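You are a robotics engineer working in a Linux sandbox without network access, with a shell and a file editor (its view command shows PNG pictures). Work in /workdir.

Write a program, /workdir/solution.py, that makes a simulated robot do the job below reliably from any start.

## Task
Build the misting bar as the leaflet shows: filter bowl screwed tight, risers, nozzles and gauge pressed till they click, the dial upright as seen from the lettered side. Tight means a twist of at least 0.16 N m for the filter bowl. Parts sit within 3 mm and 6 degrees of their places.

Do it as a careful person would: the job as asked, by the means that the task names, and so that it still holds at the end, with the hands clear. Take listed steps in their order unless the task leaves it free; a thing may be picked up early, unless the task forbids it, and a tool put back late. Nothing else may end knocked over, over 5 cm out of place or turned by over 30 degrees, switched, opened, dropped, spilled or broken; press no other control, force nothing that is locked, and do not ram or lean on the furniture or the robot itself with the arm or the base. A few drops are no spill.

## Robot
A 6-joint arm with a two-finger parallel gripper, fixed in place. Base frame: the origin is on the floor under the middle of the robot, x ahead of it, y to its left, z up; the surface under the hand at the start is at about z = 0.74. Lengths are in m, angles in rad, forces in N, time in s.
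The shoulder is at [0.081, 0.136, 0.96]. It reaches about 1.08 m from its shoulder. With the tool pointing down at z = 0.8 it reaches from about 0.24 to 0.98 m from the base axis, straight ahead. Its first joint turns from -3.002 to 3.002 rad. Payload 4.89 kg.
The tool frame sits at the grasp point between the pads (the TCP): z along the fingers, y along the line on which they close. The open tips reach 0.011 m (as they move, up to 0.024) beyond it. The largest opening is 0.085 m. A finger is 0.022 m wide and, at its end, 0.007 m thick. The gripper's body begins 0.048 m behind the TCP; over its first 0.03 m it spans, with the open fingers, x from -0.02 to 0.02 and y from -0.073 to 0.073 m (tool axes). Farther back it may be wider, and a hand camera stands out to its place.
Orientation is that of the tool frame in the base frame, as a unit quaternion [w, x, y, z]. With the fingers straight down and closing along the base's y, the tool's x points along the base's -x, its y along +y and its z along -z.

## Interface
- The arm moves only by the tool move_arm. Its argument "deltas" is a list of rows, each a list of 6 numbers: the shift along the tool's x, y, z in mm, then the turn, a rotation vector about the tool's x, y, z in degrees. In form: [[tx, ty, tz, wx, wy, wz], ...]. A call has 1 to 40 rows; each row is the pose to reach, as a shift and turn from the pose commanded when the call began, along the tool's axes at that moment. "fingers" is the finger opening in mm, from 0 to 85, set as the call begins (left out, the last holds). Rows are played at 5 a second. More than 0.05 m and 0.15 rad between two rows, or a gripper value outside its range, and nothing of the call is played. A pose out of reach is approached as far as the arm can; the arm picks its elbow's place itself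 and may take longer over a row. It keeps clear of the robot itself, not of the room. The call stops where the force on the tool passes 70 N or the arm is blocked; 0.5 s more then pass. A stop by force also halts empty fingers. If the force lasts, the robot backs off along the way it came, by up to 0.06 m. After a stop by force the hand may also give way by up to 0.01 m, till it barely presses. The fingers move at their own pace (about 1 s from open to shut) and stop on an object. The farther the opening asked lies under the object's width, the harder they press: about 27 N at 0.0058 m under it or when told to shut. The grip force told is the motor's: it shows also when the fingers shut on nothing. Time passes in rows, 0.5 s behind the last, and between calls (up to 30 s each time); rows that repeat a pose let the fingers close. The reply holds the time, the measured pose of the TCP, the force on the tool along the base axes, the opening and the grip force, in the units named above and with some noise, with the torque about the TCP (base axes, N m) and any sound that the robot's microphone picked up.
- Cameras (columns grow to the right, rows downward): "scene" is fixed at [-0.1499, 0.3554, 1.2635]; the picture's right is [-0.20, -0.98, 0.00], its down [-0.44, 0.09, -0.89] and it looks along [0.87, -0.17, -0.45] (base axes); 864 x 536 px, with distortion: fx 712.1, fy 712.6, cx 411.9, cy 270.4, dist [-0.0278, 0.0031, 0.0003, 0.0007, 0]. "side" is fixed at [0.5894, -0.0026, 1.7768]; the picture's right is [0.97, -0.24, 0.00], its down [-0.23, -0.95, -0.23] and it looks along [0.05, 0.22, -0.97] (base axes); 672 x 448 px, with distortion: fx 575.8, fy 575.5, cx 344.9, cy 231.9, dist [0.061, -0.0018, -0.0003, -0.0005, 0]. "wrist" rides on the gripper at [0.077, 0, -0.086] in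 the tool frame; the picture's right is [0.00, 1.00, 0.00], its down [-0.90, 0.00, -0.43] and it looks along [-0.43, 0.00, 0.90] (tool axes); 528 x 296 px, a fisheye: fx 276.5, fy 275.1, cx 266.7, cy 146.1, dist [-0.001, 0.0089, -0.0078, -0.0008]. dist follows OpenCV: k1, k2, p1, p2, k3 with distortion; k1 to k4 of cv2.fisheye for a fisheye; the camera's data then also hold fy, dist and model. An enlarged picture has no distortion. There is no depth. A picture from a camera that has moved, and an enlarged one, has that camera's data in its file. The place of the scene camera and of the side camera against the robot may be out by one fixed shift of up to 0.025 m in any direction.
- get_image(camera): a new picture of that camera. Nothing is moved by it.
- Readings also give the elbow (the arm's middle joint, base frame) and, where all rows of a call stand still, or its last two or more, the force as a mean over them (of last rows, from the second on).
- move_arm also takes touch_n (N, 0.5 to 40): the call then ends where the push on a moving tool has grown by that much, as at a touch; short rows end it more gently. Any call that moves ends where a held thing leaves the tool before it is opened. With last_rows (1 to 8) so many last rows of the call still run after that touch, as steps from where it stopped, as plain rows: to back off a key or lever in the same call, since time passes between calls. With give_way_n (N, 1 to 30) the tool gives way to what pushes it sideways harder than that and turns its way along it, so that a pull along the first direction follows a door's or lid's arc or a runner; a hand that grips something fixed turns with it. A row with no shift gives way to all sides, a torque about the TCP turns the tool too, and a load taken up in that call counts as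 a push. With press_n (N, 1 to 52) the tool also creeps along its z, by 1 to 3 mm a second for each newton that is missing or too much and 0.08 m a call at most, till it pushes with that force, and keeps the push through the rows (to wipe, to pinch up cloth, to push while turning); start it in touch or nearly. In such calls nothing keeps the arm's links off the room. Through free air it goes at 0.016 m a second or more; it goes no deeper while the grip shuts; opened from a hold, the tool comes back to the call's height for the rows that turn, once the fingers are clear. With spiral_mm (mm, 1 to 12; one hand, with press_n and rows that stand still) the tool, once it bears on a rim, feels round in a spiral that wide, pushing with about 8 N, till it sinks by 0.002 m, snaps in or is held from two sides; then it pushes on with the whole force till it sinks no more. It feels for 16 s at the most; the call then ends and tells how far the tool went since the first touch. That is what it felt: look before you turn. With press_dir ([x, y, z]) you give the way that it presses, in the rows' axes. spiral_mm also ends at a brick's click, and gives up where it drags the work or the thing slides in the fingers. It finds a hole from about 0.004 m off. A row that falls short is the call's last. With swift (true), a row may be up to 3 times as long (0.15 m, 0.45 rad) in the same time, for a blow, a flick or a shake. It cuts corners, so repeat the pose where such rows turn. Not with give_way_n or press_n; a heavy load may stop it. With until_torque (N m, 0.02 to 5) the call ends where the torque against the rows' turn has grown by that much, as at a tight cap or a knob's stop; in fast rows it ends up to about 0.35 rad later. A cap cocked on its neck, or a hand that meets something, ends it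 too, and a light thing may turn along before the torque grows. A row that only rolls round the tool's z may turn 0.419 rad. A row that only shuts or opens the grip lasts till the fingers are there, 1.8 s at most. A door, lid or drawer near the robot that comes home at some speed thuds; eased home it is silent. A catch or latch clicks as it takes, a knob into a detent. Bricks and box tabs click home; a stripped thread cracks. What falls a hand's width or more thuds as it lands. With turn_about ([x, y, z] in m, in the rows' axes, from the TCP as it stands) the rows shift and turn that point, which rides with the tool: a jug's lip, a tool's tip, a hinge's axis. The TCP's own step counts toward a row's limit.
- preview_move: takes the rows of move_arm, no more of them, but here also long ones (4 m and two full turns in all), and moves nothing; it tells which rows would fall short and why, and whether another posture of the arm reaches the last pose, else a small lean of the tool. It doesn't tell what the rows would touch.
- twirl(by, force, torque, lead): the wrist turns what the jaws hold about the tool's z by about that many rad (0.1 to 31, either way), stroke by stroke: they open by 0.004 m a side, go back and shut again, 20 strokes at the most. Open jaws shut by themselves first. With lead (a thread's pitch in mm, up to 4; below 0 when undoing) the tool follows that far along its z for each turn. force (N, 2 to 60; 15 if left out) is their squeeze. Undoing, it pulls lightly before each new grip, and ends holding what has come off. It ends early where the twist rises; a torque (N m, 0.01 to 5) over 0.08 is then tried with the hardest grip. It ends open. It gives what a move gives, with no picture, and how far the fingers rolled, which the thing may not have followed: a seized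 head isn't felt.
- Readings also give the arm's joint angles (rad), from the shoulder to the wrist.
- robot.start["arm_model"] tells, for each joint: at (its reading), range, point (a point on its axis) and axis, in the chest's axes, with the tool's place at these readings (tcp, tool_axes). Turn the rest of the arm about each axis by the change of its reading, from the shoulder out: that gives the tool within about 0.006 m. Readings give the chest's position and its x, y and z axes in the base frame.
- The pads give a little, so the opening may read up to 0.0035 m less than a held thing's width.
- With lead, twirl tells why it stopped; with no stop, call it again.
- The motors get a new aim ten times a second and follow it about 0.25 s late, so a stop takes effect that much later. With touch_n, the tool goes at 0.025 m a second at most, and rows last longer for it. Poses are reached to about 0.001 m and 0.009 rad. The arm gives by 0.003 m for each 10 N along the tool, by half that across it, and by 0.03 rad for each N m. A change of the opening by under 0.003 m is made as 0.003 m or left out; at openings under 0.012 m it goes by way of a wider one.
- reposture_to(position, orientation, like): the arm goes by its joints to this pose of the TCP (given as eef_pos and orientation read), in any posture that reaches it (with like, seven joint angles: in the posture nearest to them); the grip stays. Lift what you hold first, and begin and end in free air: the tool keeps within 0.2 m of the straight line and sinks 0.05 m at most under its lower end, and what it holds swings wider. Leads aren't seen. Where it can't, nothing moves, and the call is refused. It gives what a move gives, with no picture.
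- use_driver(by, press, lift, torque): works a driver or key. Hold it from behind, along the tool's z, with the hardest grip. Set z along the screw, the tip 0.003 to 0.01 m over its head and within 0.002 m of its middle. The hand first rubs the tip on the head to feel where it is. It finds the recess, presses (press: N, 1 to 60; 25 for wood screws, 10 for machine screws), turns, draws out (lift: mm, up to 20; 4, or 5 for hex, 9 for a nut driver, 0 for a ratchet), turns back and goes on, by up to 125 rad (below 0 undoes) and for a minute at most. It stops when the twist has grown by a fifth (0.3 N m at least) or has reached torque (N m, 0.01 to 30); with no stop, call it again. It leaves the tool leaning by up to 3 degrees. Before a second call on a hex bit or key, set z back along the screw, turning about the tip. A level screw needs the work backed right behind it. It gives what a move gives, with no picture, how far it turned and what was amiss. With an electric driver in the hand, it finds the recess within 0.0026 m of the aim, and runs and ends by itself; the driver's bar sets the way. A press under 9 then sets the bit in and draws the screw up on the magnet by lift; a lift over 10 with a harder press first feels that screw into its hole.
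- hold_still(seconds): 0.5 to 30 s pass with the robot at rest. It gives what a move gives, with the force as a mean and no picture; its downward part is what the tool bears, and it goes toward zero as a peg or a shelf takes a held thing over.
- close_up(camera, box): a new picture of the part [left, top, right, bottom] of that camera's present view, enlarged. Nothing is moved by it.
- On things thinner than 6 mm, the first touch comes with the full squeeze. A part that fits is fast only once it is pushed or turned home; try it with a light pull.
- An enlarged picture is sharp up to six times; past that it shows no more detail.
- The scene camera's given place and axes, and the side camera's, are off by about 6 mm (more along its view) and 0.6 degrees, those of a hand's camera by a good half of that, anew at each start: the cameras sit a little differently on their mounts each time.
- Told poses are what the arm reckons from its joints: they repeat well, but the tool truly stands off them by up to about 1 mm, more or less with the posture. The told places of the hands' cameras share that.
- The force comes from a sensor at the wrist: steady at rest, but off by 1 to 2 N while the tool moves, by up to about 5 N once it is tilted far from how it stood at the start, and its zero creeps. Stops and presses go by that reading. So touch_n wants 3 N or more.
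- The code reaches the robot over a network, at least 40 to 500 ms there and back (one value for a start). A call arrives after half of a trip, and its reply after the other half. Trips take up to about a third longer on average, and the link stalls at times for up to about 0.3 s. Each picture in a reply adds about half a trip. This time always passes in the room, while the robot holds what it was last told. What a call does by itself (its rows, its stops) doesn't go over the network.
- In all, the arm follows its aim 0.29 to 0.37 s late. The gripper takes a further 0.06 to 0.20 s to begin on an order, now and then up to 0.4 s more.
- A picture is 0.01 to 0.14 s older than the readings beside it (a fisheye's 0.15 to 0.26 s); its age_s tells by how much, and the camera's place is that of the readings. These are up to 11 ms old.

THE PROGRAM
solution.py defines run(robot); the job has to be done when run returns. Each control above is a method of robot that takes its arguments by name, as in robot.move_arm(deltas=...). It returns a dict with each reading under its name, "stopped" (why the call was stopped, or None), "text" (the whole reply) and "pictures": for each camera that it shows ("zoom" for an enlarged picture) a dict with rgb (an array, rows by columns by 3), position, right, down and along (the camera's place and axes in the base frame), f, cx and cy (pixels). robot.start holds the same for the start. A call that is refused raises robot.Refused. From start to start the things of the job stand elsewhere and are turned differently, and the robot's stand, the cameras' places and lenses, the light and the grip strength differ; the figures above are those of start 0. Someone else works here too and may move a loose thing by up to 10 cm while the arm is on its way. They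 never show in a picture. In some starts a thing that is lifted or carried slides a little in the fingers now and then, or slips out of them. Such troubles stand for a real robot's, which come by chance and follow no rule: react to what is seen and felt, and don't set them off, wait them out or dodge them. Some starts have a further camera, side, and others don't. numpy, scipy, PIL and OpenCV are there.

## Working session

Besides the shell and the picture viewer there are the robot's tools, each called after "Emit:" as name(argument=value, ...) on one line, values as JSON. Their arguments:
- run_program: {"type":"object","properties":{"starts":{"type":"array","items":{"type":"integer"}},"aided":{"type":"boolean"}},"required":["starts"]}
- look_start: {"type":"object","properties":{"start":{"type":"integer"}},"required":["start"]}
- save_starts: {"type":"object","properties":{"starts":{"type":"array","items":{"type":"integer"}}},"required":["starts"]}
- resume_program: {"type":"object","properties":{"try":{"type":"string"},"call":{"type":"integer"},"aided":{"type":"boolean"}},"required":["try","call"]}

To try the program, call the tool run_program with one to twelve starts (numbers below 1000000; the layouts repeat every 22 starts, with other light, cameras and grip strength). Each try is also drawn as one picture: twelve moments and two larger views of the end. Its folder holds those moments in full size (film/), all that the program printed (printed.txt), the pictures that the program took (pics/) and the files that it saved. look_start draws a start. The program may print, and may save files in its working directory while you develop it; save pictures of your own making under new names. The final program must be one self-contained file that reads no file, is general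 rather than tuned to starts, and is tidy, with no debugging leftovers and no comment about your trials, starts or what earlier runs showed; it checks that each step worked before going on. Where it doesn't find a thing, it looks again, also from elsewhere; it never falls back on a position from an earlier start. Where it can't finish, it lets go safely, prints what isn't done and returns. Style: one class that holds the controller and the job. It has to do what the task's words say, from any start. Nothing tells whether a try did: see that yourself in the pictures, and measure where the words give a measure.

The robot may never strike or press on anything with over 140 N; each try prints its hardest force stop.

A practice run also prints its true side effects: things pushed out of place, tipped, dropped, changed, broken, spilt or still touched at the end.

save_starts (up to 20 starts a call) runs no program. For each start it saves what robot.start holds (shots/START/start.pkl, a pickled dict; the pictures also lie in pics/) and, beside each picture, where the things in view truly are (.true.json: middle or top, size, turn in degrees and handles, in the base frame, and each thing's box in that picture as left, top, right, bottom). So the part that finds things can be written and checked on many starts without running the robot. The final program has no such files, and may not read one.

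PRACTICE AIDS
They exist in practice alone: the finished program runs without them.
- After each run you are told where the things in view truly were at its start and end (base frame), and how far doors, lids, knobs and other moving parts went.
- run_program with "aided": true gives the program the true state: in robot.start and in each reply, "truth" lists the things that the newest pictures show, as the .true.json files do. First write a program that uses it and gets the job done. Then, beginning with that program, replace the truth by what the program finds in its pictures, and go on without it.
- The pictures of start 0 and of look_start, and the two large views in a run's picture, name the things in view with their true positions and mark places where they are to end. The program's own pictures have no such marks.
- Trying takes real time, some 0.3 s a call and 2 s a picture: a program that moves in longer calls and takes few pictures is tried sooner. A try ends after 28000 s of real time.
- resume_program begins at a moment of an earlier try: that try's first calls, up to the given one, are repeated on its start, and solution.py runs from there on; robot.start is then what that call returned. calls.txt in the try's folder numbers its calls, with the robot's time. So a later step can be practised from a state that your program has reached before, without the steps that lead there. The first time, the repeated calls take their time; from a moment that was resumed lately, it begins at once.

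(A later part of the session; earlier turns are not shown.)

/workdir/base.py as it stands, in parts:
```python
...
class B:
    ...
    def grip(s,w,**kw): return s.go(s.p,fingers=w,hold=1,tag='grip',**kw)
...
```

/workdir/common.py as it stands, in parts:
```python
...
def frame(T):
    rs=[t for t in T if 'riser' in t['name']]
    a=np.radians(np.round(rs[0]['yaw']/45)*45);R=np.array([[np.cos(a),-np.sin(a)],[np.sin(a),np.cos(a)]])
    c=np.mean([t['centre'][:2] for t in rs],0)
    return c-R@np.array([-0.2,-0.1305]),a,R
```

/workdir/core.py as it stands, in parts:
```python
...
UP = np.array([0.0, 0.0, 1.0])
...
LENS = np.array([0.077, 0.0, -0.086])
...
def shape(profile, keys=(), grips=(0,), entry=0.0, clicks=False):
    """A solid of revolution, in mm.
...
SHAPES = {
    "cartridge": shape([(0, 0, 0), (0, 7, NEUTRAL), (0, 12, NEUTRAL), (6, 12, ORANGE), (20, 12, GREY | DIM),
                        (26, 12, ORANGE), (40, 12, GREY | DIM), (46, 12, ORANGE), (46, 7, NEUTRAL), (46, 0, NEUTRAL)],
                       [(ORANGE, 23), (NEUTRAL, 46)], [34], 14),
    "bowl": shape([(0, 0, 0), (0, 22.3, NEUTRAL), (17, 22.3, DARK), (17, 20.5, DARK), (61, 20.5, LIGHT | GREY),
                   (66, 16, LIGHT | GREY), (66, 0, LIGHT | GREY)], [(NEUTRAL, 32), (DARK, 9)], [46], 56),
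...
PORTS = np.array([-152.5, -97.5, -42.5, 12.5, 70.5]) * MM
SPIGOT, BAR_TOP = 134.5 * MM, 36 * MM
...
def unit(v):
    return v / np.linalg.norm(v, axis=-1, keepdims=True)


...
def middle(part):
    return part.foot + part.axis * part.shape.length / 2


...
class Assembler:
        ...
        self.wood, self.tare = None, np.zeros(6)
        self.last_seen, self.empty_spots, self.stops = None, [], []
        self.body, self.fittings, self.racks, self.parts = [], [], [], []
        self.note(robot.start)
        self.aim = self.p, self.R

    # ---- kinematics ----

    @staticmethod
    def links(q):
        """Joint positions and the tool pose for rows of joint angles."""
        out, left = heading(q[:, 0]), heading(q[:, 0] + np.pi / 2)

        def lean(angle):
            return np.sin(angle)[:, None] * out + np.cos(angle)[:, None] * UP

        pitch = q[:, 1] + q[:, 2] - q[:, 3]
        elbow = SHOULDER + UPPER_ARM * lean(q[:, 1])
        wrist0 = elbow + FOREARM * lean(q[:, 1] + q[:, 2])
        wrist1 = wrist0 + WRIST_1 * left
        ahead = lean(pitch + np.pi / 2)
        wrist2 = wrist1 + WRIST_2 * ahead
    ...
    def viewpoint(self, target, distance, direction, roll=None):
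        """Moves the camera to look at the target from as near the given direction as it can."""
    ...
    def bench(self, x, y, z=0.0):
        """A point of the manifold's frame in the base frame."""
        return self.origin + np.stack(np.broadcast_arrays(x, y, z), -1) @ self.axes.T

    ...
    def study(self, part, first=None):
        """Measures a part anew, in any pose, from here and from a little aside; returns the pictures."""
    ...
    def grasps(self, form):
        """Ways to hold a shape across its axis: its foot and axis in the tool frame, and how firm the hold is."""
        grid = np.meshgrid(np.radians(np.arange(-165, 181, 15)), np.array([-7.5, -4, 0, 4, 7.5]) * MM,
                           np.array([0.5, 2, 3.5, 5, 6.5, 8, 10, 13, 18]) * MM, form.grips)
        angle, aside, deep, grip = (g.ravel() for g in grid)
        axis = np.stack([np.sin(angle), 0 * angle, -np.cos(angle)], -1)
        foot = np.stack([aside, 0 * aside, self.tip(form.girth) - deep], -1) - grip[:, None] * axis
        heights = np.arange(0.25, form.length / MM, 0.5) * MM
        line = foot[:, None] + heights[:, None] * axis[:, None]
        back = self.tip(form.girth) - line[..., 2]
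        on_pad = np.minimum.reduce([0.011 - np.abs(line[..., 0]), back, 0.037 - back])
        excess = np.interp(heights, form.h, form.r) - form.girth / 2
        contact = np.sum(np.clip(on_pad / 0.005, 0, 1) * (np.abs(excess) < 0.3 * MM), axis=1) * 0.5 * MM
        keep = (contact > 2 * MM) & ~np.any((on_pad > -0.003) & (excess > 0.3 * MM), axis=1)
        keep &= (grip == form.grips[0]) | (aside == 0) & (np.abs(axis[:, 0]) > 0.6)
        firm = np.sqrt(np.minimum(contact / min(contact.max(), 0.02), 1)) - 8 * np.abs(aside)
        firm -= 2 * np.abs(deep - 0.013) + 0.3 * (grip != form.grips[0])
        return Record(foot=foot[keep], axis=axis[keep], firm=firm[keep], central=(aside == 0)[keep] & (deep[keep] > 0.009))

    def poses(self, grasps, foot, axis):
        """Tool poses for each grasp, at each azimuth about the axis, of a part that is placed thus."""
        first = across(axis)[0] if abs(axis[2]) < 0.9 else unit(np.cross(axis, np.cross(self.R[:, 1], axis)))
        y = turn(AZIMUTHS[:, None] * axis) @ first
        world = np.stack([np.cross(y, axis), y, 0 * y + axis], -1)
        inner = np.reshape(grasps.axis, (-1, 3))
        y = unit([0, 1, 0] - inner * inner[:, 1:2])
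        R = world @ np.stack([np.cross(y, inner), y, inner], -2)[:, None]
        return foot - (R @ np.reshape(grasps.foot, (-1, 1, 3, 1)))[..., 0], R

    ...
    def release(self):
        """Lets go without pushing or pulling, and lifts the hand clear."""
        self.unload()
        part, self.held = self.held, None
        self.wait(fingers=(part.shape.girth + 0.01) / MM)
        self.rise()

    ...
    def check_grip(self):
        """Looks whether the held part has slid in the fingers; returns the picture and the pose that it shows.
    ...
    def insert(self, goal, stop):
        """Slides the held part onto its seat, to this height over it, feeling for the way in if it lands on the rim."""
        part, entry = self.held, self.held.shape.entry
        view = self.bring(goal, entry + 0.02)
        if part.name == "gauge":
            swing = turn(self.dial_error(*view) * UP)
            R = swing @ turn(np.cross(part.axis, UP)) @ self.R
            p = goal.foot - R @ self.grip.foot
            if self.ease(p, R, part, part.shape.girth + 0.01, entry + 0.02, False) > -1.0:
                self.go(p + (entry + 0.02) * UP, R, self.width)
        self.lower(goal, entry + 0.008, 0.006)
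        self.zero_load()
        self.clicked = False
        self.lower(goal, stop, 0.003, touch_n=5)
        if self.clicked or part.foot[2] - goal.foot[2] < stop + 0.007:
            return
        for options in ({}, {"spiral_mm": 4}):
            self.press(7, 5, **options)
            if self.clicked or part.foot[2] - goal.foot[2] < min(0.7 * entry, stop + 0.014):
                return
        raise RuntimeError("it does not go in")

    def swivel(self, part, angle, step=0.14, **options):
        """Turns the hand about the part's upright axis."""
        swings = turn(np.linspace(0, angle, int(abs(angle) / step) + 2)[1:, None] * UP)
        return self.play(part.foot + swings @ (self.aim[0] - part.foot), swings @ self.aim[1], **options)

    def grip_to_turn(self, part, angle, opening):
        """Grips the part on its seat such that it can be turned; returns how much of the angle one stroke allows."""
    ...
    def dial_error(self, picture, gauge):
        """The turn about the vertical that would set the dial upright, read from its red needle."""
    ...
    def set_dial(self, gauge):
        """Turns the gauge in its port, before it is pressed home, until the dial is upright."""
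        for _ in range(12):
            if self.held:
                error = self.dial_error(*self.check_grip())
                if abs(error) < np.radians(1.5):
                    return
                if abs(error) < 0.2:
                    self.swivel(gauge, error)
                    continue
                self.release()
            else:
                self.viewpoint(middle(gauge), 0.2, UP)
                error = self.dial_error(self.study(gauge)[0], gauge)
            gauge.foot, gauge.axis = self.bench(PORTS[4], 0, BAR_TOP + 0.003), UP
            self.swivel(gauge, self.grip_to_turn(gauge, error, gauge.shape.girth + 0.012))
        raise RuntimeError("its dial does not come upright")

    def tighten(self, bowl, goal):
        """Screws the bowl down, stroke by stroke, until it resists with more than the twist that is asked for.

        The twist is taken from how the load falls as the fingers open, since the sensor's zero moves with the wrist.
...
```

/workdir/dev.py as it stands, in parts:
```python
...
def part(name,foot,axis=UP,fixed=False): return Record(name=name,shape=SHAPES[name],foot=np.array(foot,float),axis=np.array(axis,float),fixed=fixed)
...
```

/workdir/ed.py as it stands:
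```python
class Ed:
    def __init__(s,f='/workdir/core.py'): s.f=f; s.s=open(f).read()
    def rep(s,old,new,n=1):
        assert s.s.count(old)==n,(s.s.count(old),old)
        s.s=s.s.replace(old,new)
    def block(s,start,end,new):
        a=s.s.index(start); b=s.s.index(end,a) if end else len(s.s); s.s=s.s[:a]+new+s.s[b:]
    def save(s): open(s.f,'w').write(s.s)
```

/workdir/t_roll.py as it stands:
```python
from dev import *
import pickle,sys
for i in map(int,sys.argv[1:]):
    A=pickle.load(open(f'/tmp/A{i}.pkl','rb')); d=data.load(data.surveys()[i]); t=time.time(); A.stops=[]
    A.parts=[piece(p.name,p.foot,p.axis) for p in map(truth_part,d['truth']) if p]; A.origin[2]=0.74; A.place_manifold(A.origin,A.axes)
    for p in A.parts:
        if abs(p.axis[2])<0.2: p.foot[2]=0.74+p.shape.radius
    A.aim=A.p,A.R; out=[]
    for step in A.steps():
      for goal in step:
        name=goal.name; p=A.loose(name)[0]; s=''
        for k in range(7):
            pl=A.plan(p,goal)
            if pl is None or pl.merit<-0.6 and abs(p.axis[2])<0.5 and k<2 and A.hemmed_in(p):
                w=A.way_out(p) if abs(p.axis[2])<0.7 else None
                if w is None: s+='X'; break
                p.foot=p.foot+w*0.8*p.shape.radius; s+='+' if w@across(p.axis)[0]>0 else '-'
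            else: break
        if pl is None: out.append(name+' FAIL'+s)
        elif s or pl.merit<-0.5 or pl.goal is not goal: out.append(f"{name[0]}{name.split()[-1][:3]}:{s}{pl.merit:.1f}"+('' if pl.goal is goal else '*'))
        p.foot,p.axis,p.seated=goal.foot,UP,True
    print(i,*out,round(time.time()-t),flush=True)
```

View /workdir/pics/m.png

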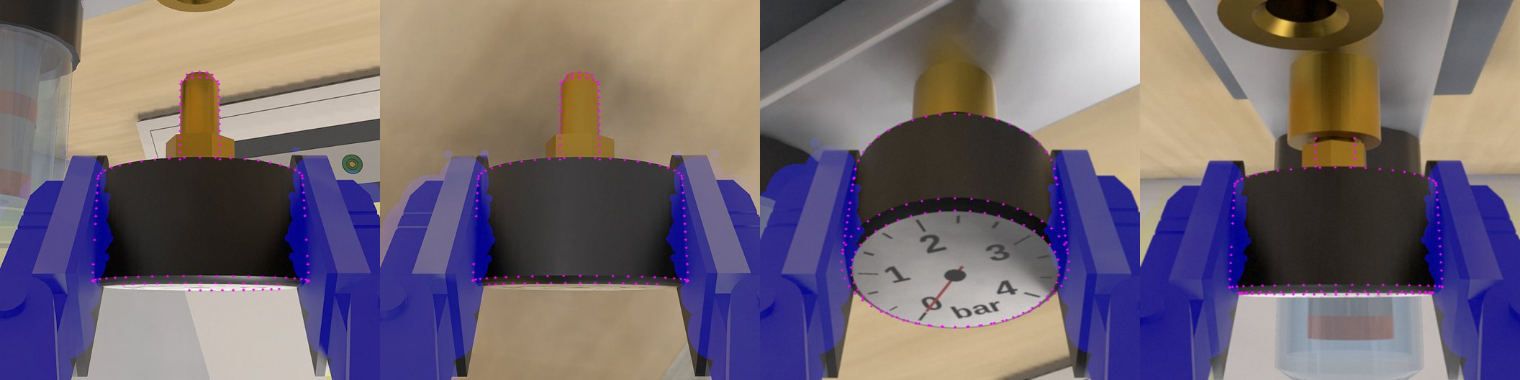

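```bash
cd /workdir; python3 - <<'P'
from ed import Ed
e=Ed()
e.rep('''        firm -= 2 * np.abs(deep - 0.013) + 0.3 * (grip != form.grips[0])
''','''        firm -= 2 * np.abs(deep - 0.013) + 0.3 * (grip != form.grips[0])
        if form is SHAPES["gauge"]:
            firm -= 0.4 * ~self.faces_lens(axis)
''')
e.rep('''    def poses(self, grasps''','''    @staticmethod
    def faces_lens(axis):
        """Whether the hand camera can see the top of a part that is held with this axis in the tool frame."""
        return axis @ unit(LENS) > 0.4

    def poses(self, grasps''')
e.rep('''        if part.name == "gauge":
            swing =''','''        if part.name == "gauge" and self.faces_lens(self.grip.axis):
            swing =''')
e.block('''        for _ in range(12):
            if self.held:
                error''','''        raise RuntimeError("its dial does not come upright")''','''        for _ in range(12):
            if self.held and self.faces_lens(self.grip.axis):
                error = self.dial_error(*self.check_grip())
                if abs(error) < np.radians(1.5):
                    return
                if abs(error) < 0.2:
                    self.swivel(gauge, error)
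                    continue
                self.release()
            else:
                if self.held:
                    self.release()
                self.viewpoint(middle(gauge), 0.2, UP)
                error = self.dial_error(self.study(gauge)[0], gauge)
            gauge.foot, gauge.axis = self.bench(PORTS[4], 0, BAR_TOP + 0.003), UP
            self.swivel(gauge, self.grip_to_turn(gauge, error, gauge.shape.girth + 0.012))
            if abs(error) < 0.1 and not self.faces_lens(self.grip.axis):
                return
''')
e.save()
P
OMP_NUM_THREADS=1 python3 t_roll.py 0 3 8
```

```text
0 ynoz:0.7* bnoz:0.7* 4
3 bbow:0.8* sstr:0.1* rnoz:0.7* bnoz:++0.5* 10
8 4
```

Emit:
run_program(starts=[204,205,207,209,210,212,213,215,216,217,202,203], aided=true)

```text
start 204: the program ran to its end; ended at 636 s after 339 calls; force stops 0; side effects: none; picture: runs/025_start204/film.png
truly, at the start (base frame, m): nozzle strainer middle [0.452, 0.826, 0.752], turned 41.0 degrees; nozzle strainer middle [0.652, 0.626, 0.752], turned 141.0 degrees; nozzle strainer middle [0.439, 0.545, 0.752], turned 69.0 degrees; nozzle strainer middle [0.583, 0.505, 0.752], turned 61.0 degrees; filter cartridge middle [0.669, 0.739, 0.763], turned 159.0 degrees; blue riser middle [0.258, 0.6, 0.799], turned 0.0 degrees; blue mist nozzle middle [0.287, 0.817, 0.751], turned -28.0 degrees; red riser middle [0.154, 0.6, 0.784], turned 0.0 degrees; red mist nozzle middle [0.119, 0.659, 0.751], turned -11.0 degrees; green riser middle [0.206, 0.6, 0.807], turned 0.0 degrees; green mist nozzle middle [0.378, 0.515, 0.751], turned -109.0 degrees; yellow riser middle [0.31, 0.6, 0.792], turned 0.0 degrees; yellow mist nozzle middle [0.151, 0.525, 0.751], turned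 98.0 degrees; pressure gauge middle [0.183, 0.784, 0.761], turned 45.0 degrees; filter bowl middle [0.695, 0.551, 0.762], turned 147.0 degrees; pumice jug middle [0.009, 0.606, 0.803], turned -90.0 degrees
truly, at the end (base frame, m): nozzle strainer middle [0.389, 0.73, 0.889], turned 41.0 degrees; nozzle strainer middle [0.279, 0.73, 0.874], turned 172.0 degrees; nozzle strainer middle [0.444, 0.73, 0.859], turned 84.0 degrees; nozzle strainer middle [0.334, 0.73, 0.844], turned 87.0 degrees; filter cartridge middle [0.566, 0.73, 0.809], turned 157.0 degrees; blue riser middle [0.279, 0.73, 0.828], turned 1.0 degrees; blue mist nozzle middle [0.279, 0.73, 0.881], turned -90.0 degrees; red riser middle [0.334, 0.73, 0.813], turned -15.0 degrees; red mist nozzle middle [0.334, 0.73, 0.851], turned -100.0 degrees; green riser middle [0.389, 0.73, 0.835], turned -14.0 degrees; green mist nozzle middle [0.389, 0.73, 0.896], turned -123.0 degrees; yellow riser middle [0.444, 0.73, 0.82], turned 1.0 degrees; yellow mist nozzle middle [0.444, 0.73, 0.866], turned -112.0 degrees; pressure gauge middle [0.502, 0.73, 0.799], turned 0.0 degrees; filter bowl middle [0.566, 0.73, 0.809], turned -63.0 degrees; misting manifold middle [0.432, 0.73, 0.77], turned 0.0 degrees
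The misting bar is built.
calls 339 pics 83 clock 636 real 770 cpu 52

start 205: the program ran to its end; ended at 1758 s after 669 calls; force stops 0; side effects: none; picture: runs/025_start205/film.png
truly, at the start (base frame, m): nozzle strainer middle [0.054, 0.712, 0.752], turned -97.0 degrees; nozzle strainer middle [0.093, 0.749, 0.752], turned 116.0 degrees; nozzle strainer middle [0.498, 0.695, 0.752], turned 59.0 degrees; nozzle strainer middle [0.379, 0.701, 0.752], turned -76.0 degrees; filter cartridge middle [0.604, 0.643, 0.763], turned 140.0 degrees; blue riser middle [0.158, 0.65, 0.799], turned 0.0 degrees; blue mist nozzle middle [0.043, 0.811, 0.751], turned -130.0 degrees; red riser middle [0.054, 0.65, 0.784], turned 0.0 degrees; red mist nozzle middle [0.268, 0.886, 0.751], turned 27.0 degrees; green riser middle [0.106, 0.65, 0.807], turned 0.0 degrees; green mist nozzle middle [-0.015, 0.935, 0.751], turned 95.0 degrees; yellow riser middle [0.21, 0.65, 0.792], turned 0.0 degrees; yellow mist nozzle middle [0.288, 0.558, 0.751], turned -130.0 degrees; pressure gauge middle [0.134, 0.565, 0.761], turned 51.0 degrees; filter bowl middle [0.376, 0.572, 0.762], turned -117.0 degrees; pumice jug middle [-0.091, 0.656, 0.803], turned -90.0 degrees
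truly, at the end (base frame, m): nozzle strainer middle [0.054, 0.712, 0.752], turned -97.0 degrees; nozzle strainer middle [0.093, 0.749, 0.752], turned 116.0 degrees; nozzle strainer middle [0.495, 0.692, 0.746], turned 14.0 degrees; nozzle strainer middle [0.368, 0.684, 0.746], turned -8.0 degrees; filter cartridge middle [0.578, 0.603, 0.812], turned 78.0 degrees; blue riser middle [0.158, 0.65, 0.799], turned 0.0 degrees; blue mist nozzle middle [0.043, 0.811, 0.751], turned -130.0 degrees; red riser middle [0.054, 0.65, 0.784], turned 0.0 degrees; red mist nozzle middle [0.268, 0.886, 0.751], turned 27.0 degrees; green riser middle [0.106, 0.65, 0.807], turned 0.0 degrees; green mist nozzle middle [-0.015, 0.935, 0.751], turned 95.0 degrees; yellow riser middle [0.21, 0.65, 0.792], turned 0.0 degrees; yellow mist nozzle middle [0.288, 0.558, 0.751], turned -130.0 degrees; pressure gauge middle [0.134, 0.565, 0.761], turned 51.0 degrees; filter bowl middle [0.578, 0.603, 0.814], turned -28.0 degrees; pumice jug middle [-0.091, 0.656, 0.803], turned -90.0 degrees
bowl: it is not in its seat
bowl: it does not go in
bowl: it slipped out of the fingers
bowl: it is nowhere to be seen
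bowl: it is nowhere to be seen
bowl: it is nowhere to be seen
bowl: it is nowhere to be seen
bowl: it is nowhere to be seen
bowl: it is nowhere to be seen
bowl: it is nowhere to be seen
bowl: it is nowhere to be seen
bowl: it is not where it was
bowl: it is not where it was
bowl: it is nowhere to be seen
bowl: it is not where it was
bowl: it is not where it was
bowl: it is nowhere to be seen
bowl: it is nowhere to be seen
bowl: it is nowhere to be seen
bowl: it is nowhere to be seen
bowl: it is nowhere to be seen
bowl: it is nowhere to be seen
bowl: it is nowhere to be seen
bowl: it is nowhere to be seen
Not fitted: bowl, gauge, red riser, yellow riser, blue riser, green riser, strainer, strainer, strainer, strainer, red nozzle, yellow nozzle, blue nozzle, green nozzle.
calls 669 pics 307 clock 1758 real 1770 cpu 500

start 207: the program ran to its end; ended at 862 s after 385 calls; force stops 0; side effects: none; picture: runs/025_start207/film.png
truly, at the start (base frame, m): nozzle strainer middle [0.312, 0.779, 0.752], turned 94.0 degrees; nozzle strainer middle [0.162, 0.459, 0.752], turned 63.0 degrees; nozzle strainer middle [0.059, 0.6, 0.752], turned -115.0 degrees; nozzle strainer middle [0.525, 0.596, 0.752], turned 6.0 degrees; filter cartridge middle [0.415, 0.592, 0.763], turned 153.0 degrees; blue riser middle [0.158, 0.55, 0.799], turned 0.0 degrees; blue mist nozzle middle [0.112, 0.765, 0.751], turned 142.0 degrees; red riser middle [0.054, 0.55, 0.784], turned 0.0 degrees; red mist nozzle middle [-0.082, 0.699, 0.751], turned 134.0 degrees; green riser middle [0.106, 0.55, 0.807], turned 0.0 degrees; green mist nozzle middle [0.029, 0.701, 0.751], turned -91.0 degrees; yellow riser middle [0.21, 0.55, 0.792], turned 0.0 degrees; yellow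 mist nozzle middle [0.158, 0.599, 0.751], turned 84.0 degrees; pressure gauge middle [0.464, 0.775, 0.761], turned 173.0 degrees; filter bowl middle [0.57, 0.776, 0.762], turned -138.0 degrees; misting manifold middle [0.332, 0.68, 0.77], turned 0.0 degrees
truly, at the end (base frame, m): nozzle strainer middle [0.235, 0.68, 0.844], turned 94.0 degrees; nozzle strainer middle [0.18, 0.68, 0.874], turned 77.0 degrees; nozzle strainer middle [0.345, 0.68, 0.859], turned -130.0 degrees; nozzle strainer middle [0.289, 0.681, 0.889], turned 22.0 degrees; filter cartridge middle [0.466, 0.68, 0.809], turned 148.0 degrees; blue riser middle [0.179, 0.68, 0.828], turned 1.0 degrees; blue mist nozzle middle [0.179, 0.68, 0.882], turned -68.0 degrees; red riser middle [0.234, 0.68, 0.813], turned -14.0 degrees; red mist nozzle middle [0.234, 0.68, 0.852], turned -104.0 degrees; green riser middle [0.289, 0.68, 0.835], turned -15.0 degrees; green mist nozzle middle [0.289, 0.68, 0.896], turned -150.0 degrees; yellow riser middle [0.344, 0.68, 0.82], turned 0.0 degrees; yellow mist nozzle middle [0.344, 0.68, 0.866], turned -105.0 degrees; pressure gauge middle [0.402, 0.68, 0.799], turned 0.0 degrees; filter bowl middle [0.466, 0.68, 0.809], turned -96.0 degrees; misting manifold middle [0.332, 0.68, 0.77], turned 0.0 degrees
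The misting bar is built.
calls 385 pics 93 clock 862 real 985 cpu 77

start 209: the program ran to its end; ended at 746 s after 384 calls; force stops 0; side effects: none; picture: runs/025_start209/film.png
truly, at the start (base frame, m): nozzle strainer middle [0.366, 0.648, 0.752], turned -18.0 degrees; nozzle strainer middle [0.558, 0.549, 0.752], turned 129.0 degrees; nozzle strainer middle [0.484, 0.81, 0.752], turned -61.0 degrees; nozzle strainer middle [0.621, 0.664, 0.752], turned 97.0 degrees; filter cartridge middle [0.607, 0.613, 0.763], turned 50.0 degrees; blue riser middle [0.208, 0.6, 0.799], turned 0.0 degrees; blue mist nozzle middle [0.194, 0.824, 0.751], turned 79.0 degrees; red riser middle [0.104, 0.6, 0.784], turned 0.0 degrees; red mist nozzle middle [0.262, 0.846, 0.751], turned 6.0 degrees; green riser middle [0.156, 0.6, 0.807], turned 0.0 degrees; green mist nozzle middle [0.2, 0.543, 0.751], turned 167.0 degrees; yellow riser middle [0.26, 0.6, 0.792], turned 0.0 degrees; yellow mist nozzle middle [0.292, 0.499, 0.751], turned 136.0 degrees; pressure gauge middle [0.065, 0.517, 0.761], turned -108.0 degrees; filter bowl middle [0.557, 0.823, 0.762], turned -178.0 degrees; pumice jug middle [-0.041, 0.606, 0.803], turned -90.0 degrees
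truly, at the end (base frame, m): nozzle strainer middle [0.285, 0.73, 0.844], turned -2.0 degrees; nozzle strainer middle [0.394, 0.73, 0.859], turned 144.0 degrees; nozzle strainer middle [0.23, 0.73, 0.874], turned -47.0 degrees; nozzle strainer middle [0.339, 0.729, 0.889], turned 111.0 degrees; filter cartridge middle [0.516, 0.73, 0.809], turned 65.0 degrees; blue riser middle [0.229, 0.73, 0.828], turned 0.0 degrees; blue mist nozzle middle [0.229, 0.73, 0.881], turned -71.0 degrees; red riser middle [0.284, 0.73, 0.813], turned -15.0 degrees; red mist nozzle middle [0.284, 0.73, 0.851], turned -68.0 degrees; green riser middle [0.339, 0.73, 0.835], turned -15.0 degrees; green mist nozzle middle [0.339, 0.73, 0.896], turned -154.0 degrees; yellow riser middle [0.394, 0.73, 0.82], turned 0.0 degrees; yellow mist nozzle middle [0.394, 0.73, 0.866], turned -104.0 degrees; pressure gauge middle [0.452, 0.73, 0.799], turned 0.0 degrees; filter bowl middle [0.516, 0.73, 0.809], turned -43.0 degrees; misting manifold middle [0.382, 0.73, 0.77], turned 0.0 degrees
gauge: the way is blocked
gauge: the way is blocked
gauge: the way is blocked
gauge: the way is blocked
gauge: the way is blocked
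gauge: the way is blocked
gauge: the way is blocked
gauge: the way is blocked
green nozzle: the fingers did not close on it
green nozzle: it is not where it was
The misting bar is built.
calls 384 pics 101 clock 746 real 894 cpu 68

start 210: the program ran to its end; ended at 885 s after 416 calls; force stops 0; side effects: none; picture: runs/025_start210/film.png
truly, at the start (base frame, m): nozzle strainer middle [0.257, 0.817, 0.752], turned 30.0 degrees; nozzle strainer middle [0.538, 0.65, 0.752], turned -15.0 degrees; nozzle strainer middle [0.371, 0.823, 0.752], turned 86.0 degrees; nozzle strainer middle [0.565, 0.545, 0.752], turned 69.0 degrees; filter cartridge middle [0.643, 0.582, 0.763], turned -106.0 degrees; blue riser middle [0.258, 0.6, 0.799], turned 0.0 degrees; blue mist nozzle middle [0.178, 0.682, 0.751], turned 0.0 degrees; red riser middle [0.154, 0.6, 0.784], turned 0.0 degrees; red mist nozzle middle [0.217, 0.865, 0.751], turned -77.0 degrees; green riser middle [0.206, 0.6, 0.807], turned 0.0 degrees; green mist nozzle middle [0.375, 0.642, 0.751], turned 96.0 degrees; yellow riser middle [0.31, 0.6, 0.792], turned 0.0 degrees; yellow mist nozzle middle [0.306, 0.84, 0.751], turned 145.0 degrees; pressure gauge middle [0.277, 0.521, 0.761], turned -160.0 degrees; filter bowl middle [0.704, 0.701, 0.762], turned 44.0 degrees; misting manifold middle [0.432, 0.73, 0.77], turned 0.0 degrees
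truly, at the end (base frame, m): nozzle strainer middle [0.278, 0.73, 0.874], turned 20.0 degrees; nozzle strainer middle [0.334, 0.729, 0.844], turned -3.0 degrees; nozzle strainer middle [0.389, 0.73, 0.889], turned 138.0 degrees; nozzle strainer middle [0.444, 0.73, 0.859], turned 84.0 degrees; filter cartridge middle [0.566, 0.729, 0.809], turned -90.0 degrees; blue riser middle [0.279, 0.73, 0.828], turned 0.0 degrees; blue mist nozzle middle [0.279, 0.73, 0.881], turned -82.0 degrees; red riser middle [0.334, 0.73, 0.813], turned -15.0 degrees; red mist nozzle middle [0.334, 0.73, 0.851], turned -107.0 degrees; green riser middle [0.389, 0.73, 0.835], turned -15.0 degrees; green mist nozzle middle [0.389, 0.729, 0.896], turned -96.0 degrees; yellow riser middle [0.444, 0.73, 0.82], turned 0.0 degrees; yellow mist nozzle middle [0.444, 0.729, 0.866], turned -108.0 degrees; pressure gauge middle [0.502, 0.73, 0.799], turned 0.0 degrees; filter bowl middle [0.566, 0.73, 0.809], turned -128.0 degrees; misting manifold middle [0.431, 0.73, 0.77], turned 0.0 degrees
blue nozzle: it is not in its seat
green nozzle: it does not go in
green nozzle: it does not go in
The misting bar is built.
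calls 416 pics 97 clock 885 real 1058 cpu 73

start 212: the program ran to its end; ended at 1062 s after 469 calls; force stops 0; side effects: none; picture: runs/025_start212/film.png
truly, at the start (base frame, m): nozzle strainer middle [0.256, 0.55, 0.752], turned -134.0 degrees; nozzle strainer middle [0.378, 0.861, 0.752], turned -8.0 degrees; nozzle strainer middle [0.55, 0.695, 0.752], turned 165.0 degrees; nozzle strainer middle [0.59, 0.554, 0.752], turned 157.0 degrees; filter cartridge middle [0.389, 0.58, 0.763], turned 117.0 degrees; blue riser middle [0.258, 0.65, 0.799], turned 0.0 degrees; blue mist nozzle middle [0.256, 0.607, 0.751], turned -65.0 degrees; red riser middle [0.154, 0.65, 0.784], turned 0.0 degrees; red mist nozzle middle [0.314, 0.878, 0.751], turned -19.0 degrees; green riser middle [0.206, 0.65, 0.807], turned 0.0 degrees; green mist nozzle middle [0.18, 0.757, 0.751], turned 11.0 degrees; yellow riser middle [0.31, 0.65, 0.792], turned 0.0 degrees; yellow mist nozzle middle [0.154, 0.847, 0.751], turned 14.0 degrees; pressure gauge middle [0.705, 0.573, 0.761], turned -140.0 degrees; filter bowl middle [0.699, 0.66, 0.762], turned 15.0 degrees
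truly, at the end (base frame, m): nozzle strainer middle [0.389, 0.779, 0.889], turned -134.0 degrees; nozzle strainer middle [0.279, 0.78, 0.874], turned -7.0 degrees; nozzle strainer middle [0.334, 0.779, 0.844], turned -180.0 degrees; nozzle strainer middle [0.444, 0.78, 0.859], turned 172.0 degrees; filter cartridge middle [0.566, 0.779, 0.809], turned 132.0 degrees; blue riser middle [0.279, 0.78, 0.828], turned 1.0 degrees; blue mist nozzle middle [0.279, 0.779, 0.882], turned -94.0 degrees; red riser middle [0.334, 0.78, 0.813], turned -16.0 degrees; red mist nozzle middle [0.334, 0.78, 0.852], turned -113.0 degrees; green riser middle [0.389, 0.78, 0.835], turned -14.0 degrees; green mist nozzle middle [0.389, 0.78, 0.896], turned -61.0 degrees; yellow riser middle [0.444, 0.779, 0.82], turned 0.0 degrees; yellow mist nozzle middle [0.444, 0.779, 0.867], turned -104.0 degrees; pressure gauge middle [0.502, 0.779, 0.799], turned 0.0 degrees; filter bowl middle [0.566, 0.779, 0.809], turned -119.0 degrees; misting manifold middle [0.431, 0.779, 0.77], turned 0.0 degrees
The misting bar is built.
calls 469 pics 94 clock 1062 real 1187 cpu 58

start 213: the program ran to its end; ended at 937 s after 427 calls; force stops 0; side effects: none; picture: runs/025_start213/film.png
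truly, at the start (base frame, m): nozzle strainer middle [0.684, 0.551, 0.752], turned -1.0 degrees; nozzle strainer middle [0.452, 0.752, 0.752], turned -84.0 degrees; nozzle strainer middle [0.512, 0.263, 0.752], turned -124.0 degrees; nozzle strainer middle [0.745, 0.353, 0.752], turned 15.0 degrees; filter cartridge middle [0.596, 0.66, 0.763], turned 133.0 degrees; blue riser middle [0.359, 0.56, 0.799], turned -45.0 degrees; blue mist nozzle middle [0.559, 0.432, 0.751], turned -34.0 degrees; red riser middle [0.286, 0.634, 0.784], turned -45.0 degrees; red mist nozzle middle [0.373, 0.703, 0.751], turned -51.0 degrees; green riser middle [0.322, 0.597, 0.807], turned -45.0 degrees; green mist nozzle middle [0.313, 0.709, 0.751], turned 61.0 degrees; yellow riser middle [0.396, 0.523, 0.792], turned -45.0 degrees; yellow mist nozzle middle [0.291, 0.53, 0.751], turned 140.0 degrees; pressure gauge middle [0.704, 0.237, 0.761], turned -159.0 degrees; filter bowl middle [0.853, 0.382, 0.762], turned -171.0 degrees; pumice jug middle [0.188, 0.741, 0.803], turned -135.0 degrees
truly, at the end (base frame, m): nozzle strainer middle [0.466, 0.637, 0.874], turned 8.0 degrees; nozzle strainer middle [0.542, 0.558, 0.889], turned -98.0 degrees; nozzle strainer middle [0.504, 0.598, 0.844], turned -99.0 degrees; nozzle strainer middle [0.581, 0.52, 0.859], turned 47.0 degrees; filter cartridge middle [0.668, 0.432, 0.809], turned 119.0 degrees; blue riser middle [0.466, 0.637, 0.828], turned -45.0 degrees; blue mist nozzle middle [0.466, 0.636, 0.882], turned -71.0 degrees; red riser middle [0.504, 0.598, 0.813], turned -60.0 degrees; red mist nozzle middle [0.504, 0.597, 0.852], turned -109.0 degrees; green riser middle [0.543, 0.559, 0.835], turned -61.0 degrees; green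 mist nozzle middle [0.313, 0.709, 0.751], turned 61.0 degrees; yellow riser middle [0.582, 0.519, 0.82], turned -61.0 degrees; yellow mist nozzle middle [0.582, 0.52, 0.866], turned -167.0 degrees; pressure gauge middle [0.622, 0.478, 0.799], turned -45.0 degrees; filter bowl middle [0.667, 0.433, 0.809], turned 145.0 degrees; pumice jug middle [0.188, 0.741, 0.803], turned -135.0 degrees
green nozzle: the way is blocked
green nozzle: the way is blocked
green nozzle: the way is blocked
green nozzle: the way is blocked
green nozzle: the way is blocked
green nozzle: the way is blocked
green nozzle: the way is blocked
green nozzle: the way is blocked
green nozzle: the way is blocked
green nozzle: the way is blocked
green nozzle: the way is blocked
green nozzle: the way is blocked
green nozzle: the way is blocked
green nozzle: the way is blocked
green nozzle: the way is blocked
green nozzle: the way is blocked
green nozzle: the way is blocked
green nozzle: the way is blocked
green nozzle: the way is blocked
green nozzle: the way is blocked
green nozzle: the way is blocked
green nozzle: the way is blocked
green nozzle: the way is blocked
green nozzle: the way is blocked
Not fitted: green nozzle.
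calls 427 pics 112 clock 936 real 1061 cpu 62

start 215: the program ran to its end; ended at 864 s after 404 calls; force stops 0; side effects: none; picture: runs/025_start215/film.png
truly, at the start (base frame, m): nozzle strainer middle [0.214, 0.54, 0.752], turned -124.0 degrees; nozzle strainer middle [0.264, 0.862, 0.752], turned 113.0 degrees; nozzle strainer middle [0.655, 0.657, 0.752], turned -5.0 degrees; nozzle strainer middle [0.692, 0.614, 0.752], turned -153.0 degrees; filter cartridge middle [0.651, 0.777, 0.763], turned -47.0 degrees; blue riser middle [0.258, 0.65, 0.799], turned 0.0 degrees; blue mist nozzle middle [0.131, 0.854, 0.751], turned 88.0 degrees; red riser middle [0.154, 0.65, 0.784], turned 0.0 degrees; red mist nozzle middle [0.103, 0.729, 0.751], turned 55.0 degrees; green riser middle [0.206, 0.65, 0.807], turned 0.0 degrees; green mist nozzle middle [0.087, 0.591, 0.751], turned 16.0 degrees; yellow riser middle [0.31, 0.65, 0.792], turned 0.0 degrees; yellow mist nozzle middle [0.347, 0.882, 0.751], turned -170.0 degrees; pressure gauge middle [0.486, 0.621, 0.761], turned -8.0 degrees; filter bowl middle [0.467, 0.876, 0.762], turned -15.0 degrees; pumice jug middle [0.009, 0.656, 0.803], turned -90.0 degrees
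truly, at the end (base frame, m): nozzle strainer middle [0.389, 0.78, 0.889], turned -124.0 degrees; nozzle strainer middle [0.279, 0.78, 0.874], turned 112.0 degrees; nozzle strainer middle [0.334, 0.78, 0.844], turned 10.0 degrees; nozzle strainer middle [0.443, 0.78, 0.859], turned -110.0 degrees; filter cartridge middle [0.566, 0.78, 0.809], turned -54.0 degrees; blue riser middle [0.279, 0.78, 0.828], turned 0.0 degrees; blue mist nozzle middle [0.279, 0.78, 0.881], turned -95.0 degrees; red riser middle [0.334, 0.78, 0.813], turned -15.0 degrees; red mist nozzle middle [0.334, 0.78, 0.851], turned -109.0 degrees; green riser middle [0.389, 0.78, 0.835], turned -15.0 degrees; green mist nozzle middle [0.389, 0.78, 0.896], turned -121.0 degrees; yellow riser middle [0.444, 0.78, 0.82], turned 0.0 degrees; yellow mist nozzle middle [0.444, 0.78, 0.866], turned -75.0 degrees; pressure gauge middle [0.502, 0.78, 0.799], turned 1.0 degrees; filter bowl middle [0.566, 0.779, 0.809], turned -121.0 degrees; misting manifold middle [0.431, 0.78, 0.77], turned 0.0 degrees
The misting bar is built.
calls 404 pics 89 clock 864 real 968 cpu 60

start 216: the program ran to its end; ended at 979 s after 409 calls; force stops 0; side effects: none; picture: runs/025_start216/film.png
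truly, at the start (base frame, m): nozzle strainer middle [0.309, 0.885, 0.752], turned 171.0 degrees; nozzle strainer middle [0.354, 0.71, 0.752], turned -168.0 degrees; nozzle strainer middle [0.591, 0.639, 0.752], turned -13.0 degrees; nozzle strainer middle [0.232, 0.571, 0.752], turned 48.0 degrees; filter cartridge middle [0.62, 0.714, 0.763], turned 102.0 degrees; blue riser middle [0.208, 0.65, 0.799], turned 0.0 degrees; blue mist nozzle middle [0.098, 0.8, 0.751], turned 174.0 degrees; red riser middle [0.104, 0.65, 0.784], turned 0.0 degrees; red mist nozzle middle [0.307, 0.551, 0.751], turned -100.0 degrees; green riser middle [0.156, 0.65, 0.807], turned 0.0 degrees; green mist nozzle middle [0.0, 0.942, 0.751], turned 70.0 degrees; yellow riser middle [0.26, 0.65, 0.792], turned 0.0 degrees; yellow mist nozzle middle [0.161, 0.726, 0.751], turned -82.0 degrees; pressure gauge middle [0.019, 0.791, 0.761], turned -4.0 degrees; filter bowl middle [0.655, 0.8, 0.762], turned -14.0 degrees; air cone middle [-0.296, 0.625, 0.764], turned 0.0 degrees
truly, at the end (base frame, m): nozzle strainer middle [0.339, 0.781, 0.889], turned 171.0 degrees; nozzle strainer middle [0.284, 0.78, 0.844], turned -167.0 degrees; nozzle strainer middle [0.394, 0.78, 0.859], turned 1.0 degrees; nozzle strainer middle [0.229, 0.781, 0.874], turned 63.0 degrees; filter cartridge middle [0.516, 0.78, 0.809], turned 118.0 degrees; blue riser middle [0.229, 0.78, 0.828], turned 0.0 degrees; blue mist nozzle middle [0.229, 0.78, 0.881], turned -48.0 degrees; red riser middle [0.284, 0.78, 0.813], turned -15.0 degrees; red mist nozzle middle [0.284, 0.78, 0.851], turned -100.0 degrees; green riser middle [0.339, 0.78, 0.835], turned -15.0 degrees; green mist nozzle middle [0.339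, 0.78, 0.896], turned 171.0 degrees; yellow riser middle [0.394, 0.78, 0.82], turned -1.0 degrees; yellow mist nozzle middle [0.394, 0.78, 0.866], turned -112.0 degrees; pressure gauge middle [0.452, 0.78, 0.799], turned 0.0 degrees; filter bowl middle [0.516, 0.78, 0.809], turned -150.0 degrees; misting manifold middle [0.381, 0.78, 0.77], turned 0.0 degrees
The misting bar is built.
calls 409 pics 93 clock 979 real 1029 cpu 58

start 217: the program ran to its end; ended at 942 s after 410 calls; force stops 0; side effects: none; picture: runs/025_start217/film.png
truly, at the start (base frame, m): nozzle strainer middle [0.315, 0.803, 0.752], turned -159.0 degrees; nozzle strainer middle [0.783, 0.564, 0.752], turned 83.0 degrees; nozzle strainer middle [0.475, 0.756, 0.752], turned 12.0 degrees; nozzle strainer middle [0.519, 0.798, 0.752], turned -141.0 degrees; filter cartridge middle [0.548, 0.591, 0.763], turned -172.0 degrees; blue riser middle [0.308, 0.55, 0.799], turned 0.0 degrees; blue mist nozzle middle [0.265, 0.709, 0.751], turned -109.0 degrees; red riser middle [0.204, 0.55, 0.784], turned 0.0 degrees; red mist nozzle middle [0.15, 0.843, 0.751], turned -161.0 degrees; green riser middle [0.256, 0.55, 0.807], turned 0.0 degrees; green mist nozzle middle [0.226, 0.656, 0.751], turned -8.0 degrees; yellow riser middle [0.36, 0.55, 0.792], turned 0.0 degrees; yellow mist nozzle middle [0.232, 0.598, 0.751], turned 102.0 degrees; pressure gauge middle [0.482, 0.466, 0.761], turned -53.0 degrees; filter bowl middle [0.639, 0.776, 0.762], turned -27.0 degrees; pot riser middle [-0.076, 0.535, 0.75], turned 0.0 degrees
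truly, at the end (base frame, m): nozzle strainer middle [0.439, 0.68, 0.889], turned -174.0 degrees; nozzle strainer middle [0.384, 0.68, 0.844], turned 97.0 degrees; nozzle strainer middle [0.329, 0.68, 0.874], turned 18.0 degrees; nozzle strainer middle [0.494, 0.68, 0.859], turned -149.0 degrees; filter cartridge middle [0.616, 0.68, 0.809], turned -172.0 degrees; blue riser middle [0.329, 0.68, 0.828], turned 0.0 degrees; blue mist nozzle middle [0.329, 0.68, 0.881], turned -80.0 degrees; red riser middle [0.384, 0.68, 0.813], turned -17.0 degrees; red mist nozzle middle [0.384, 0.679, 0.852], turned -106.0 degrees; green riser middle [0.439, 0.68, 0.835], turned 0.0 degrees; green mist nozzle middle [0.439, 0.68, 0.896], turned -133.0 degrees; yellow riser middle [0.494, 0.68, 0.82], turned 0.0 degrees; yellow mist nozzle middle [0.494, 0.68, 0.866], turned -102.0 degrees; pressure gauge middle [0.552, 0.68, 0.799], turned 0.0 degrees; filter bowl middle [0.616, 0.68, 0.809], turned -78.0 degrees; misting manifold middle [0.481, 0.68, 0.77], turned 0.0 degrees
bowl: it is not where it was
yellow nozzle: it is not in its seat
The misting bar is built.
calls 410 pics 100 clock 941 real 1057 cpu 75

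start 202: the program ran to its end; ended at 789 s after 361 calls; force stops 0; side effects: none; picture: runs/025_start202/film.png
truly, at the start (base frame, m): nozzle strainer middle [0.35, 0.511, 0.752], turned 172.0 degrees; nozzle strainer middle [0.668, 0.778, 0.752], turned 33.0 degrees; nozzle strainer middle [0.423, 0.513, 0.752], turned -143.0 degrees; nozzle strainer middle [0.653, 0.537, 0.752], turned -73.0 degrees; filter cartridge middle [0.666, 0.684, 0.763], turned -119.0 degrees; blue riser middle [0.258, 0.6, 0.799], turned 0.0 degrees; blue mist nozzle middle [0.202, 0.527, 0.751], turned -5.0 degrees; red riser middle [0.154, 0.6, 0.784], turned 0.0 degrees; red mist nozzle middle [0.182, 0.699, 0.751], turned -80.0 degrees; green riser middle [0.206, 0.6, 0.807], turned 0.0 degrees; green mist nozzle middle [0.446, 0.653, 0.751], turned -34.0 degrees; yellow riser middle [0.31, 0.6, 0.792], turned 0.0 degrees; yellow mist nozzle middle [0.146, 0.771, 0.751], turned 109.0 degrees; pressure gauge middle [0.124, 0.698, 0.761], turned 134.0 degrees; filter bowl middle [0.615, 0.857, 0.762], turned 9.0 degrees
truly, at the end (base frame, m): nozzle strainer middle [0.389, 0.73, 0.889], turned -172.0 degrees; nozzle strainer middle [0.279, 0.73, 0.874], turned 49.0 degrees; nozzle strainer middle [0.444, 0.73, 0.859], turned -128.0 degrees; nozzle strainer middle [0.333, 0.73, 0.844], turned -45.0 degrees; filter cartridge middle [0.566, 0.73, 0.809], turned -119.0 degrees; blue riser middle [0.279, 0.73, 0.828], turned 0.0 degrees; blue mist nozzle middle [0.279, 0.73, 0.881], turned -86.0 degrees; red riser middle [0.334, 0.73, 0.813], turned -13.0 degrees; red mist nozzle middle [0.334, 0.73, 0.851], turned -115.0 degrees; green riser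 middle [0.389, 0.73, 0.835], turned -14.0 degrees; green mist nozzle middle [0.389, 0.729, 0.897], turned -118.0 degrees; yellow riser middle [0.444, 0.73, 0.82], turned 0.0 degrees; yellow mist nozzle middle [0.444, 0.729, 0.866], turned -116.0 degrees; pressure gauge middle [0.502, 0.729, 0.799], turned 0.0 degrees; filter bowl middle [0.566, 0.729, 0.809], turned -143.0 degrees; misting manifold middle [0.431, 0.73, 0.77], turned 0.0 degrees
The misting bar is built.
calls 361 pics 86 clock 789 real 904 cpu 56

start 203: the program ran to its end; ended at 766 s after 402 calls; force stops 0; side effects: none; picture: runs/025_start203/film.png
truly, at the start (base frame, m): nozzle strainer middle [0.798, 0.641, 0.752], turned -104.0 degrees; nozzle strainer middle [0.684, 0.574, 0.752], turned -176.0 degrees; nozzle strainer middle [0.677, 0.63, 0.752], turned 35.0 degrees; nozzle strainer middle [0.56, 0.652, 0.752], turned -135.0 degrees; filter cartridge middle [0.493, 0.528, 0.763], turned 114.0 degrees; blue riser middle [0.308, 0.6, 0.799], turned 0.0 degrees; blue mist nozzle middle [0.434, 0.538, 0.751], turned 57.0 degrees; red riser middle [0.204, 0.6, 0.784], turned 0.0 degrees; red mist nozzle middle [0.186, 0.694, 0.751], turned 113.0 degrees; green riser middle [0.256, 0.6, 0.807], turned 0.0 degrees; green mist nozzle middle [0.163, 0.532, 0.751], turned 117.0 degrees; yellow riser middle [0.36, 0.6, 0.792], turned 0.0 degrees; yellow mist nozzle middle [0.337, 0.505, 0.751], turned -23.0 degrees; pressure gauge middle [0.501, 0.832, 0.761], turned -25.0 degrees; filter bowl middle [0.757, 0.733, 0.762], turned 11.0 degrees; pumice jug middle [0.059, 0.606, 0.803], turned -90.0 degrees
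truly, at the end (base frame, m): nozzle strainer middle [0.439, 0.73, 0.889], turned -89.0 degrees; nozzle strainer middle [0.384, 0.73, 0.844], turned -147.0 degrees; nozzle strainer middle [0.328, 0.73, 0.874], turned 66.0 degrees; nozzle strainer middle [0.493, 0.73, 0.859], turned -126.0 degrees; filter cartridge middle [0.616, 0.73, 0.809], turned 130.0 degrees; blue riser middle [0.329, 0.73, 0.828], turned 0.0 degrees; blue mist nozzle middle [0.329, 0.73, 0.881], turned -93.0 degrees; red riser middle [0.384, 0.73, 0.813], turned 0.0 degrees; red mist nozzle middle [0.384, 0.73, 0.852], turned -102.0 degrees; green riser middle [0.439, 0.73, 0.835], turned 0.0 degrees; green mist nozzle middle [0.439, 0.729, 0.897], turned -112.0 degrees; yellow riser middle [0.494, 0.73, 0.82], turned 0.0 degrees; yellow mist nozzle middle [0.494, 0.73, 0.866], turned -101.0 degrees; pressure gauge middle [0.552, 0.73, 0.799], turned 0.0 degrees; filter bowl middle [0.616, 0.73, 0.809], turned -142.0 degrees; misting manifold middle [0.481, 0.73, 0.77], turned 0.0 degrees
The misting bar is built.
calls 402 pics 88 clock 766 real 878 cpu 52
```

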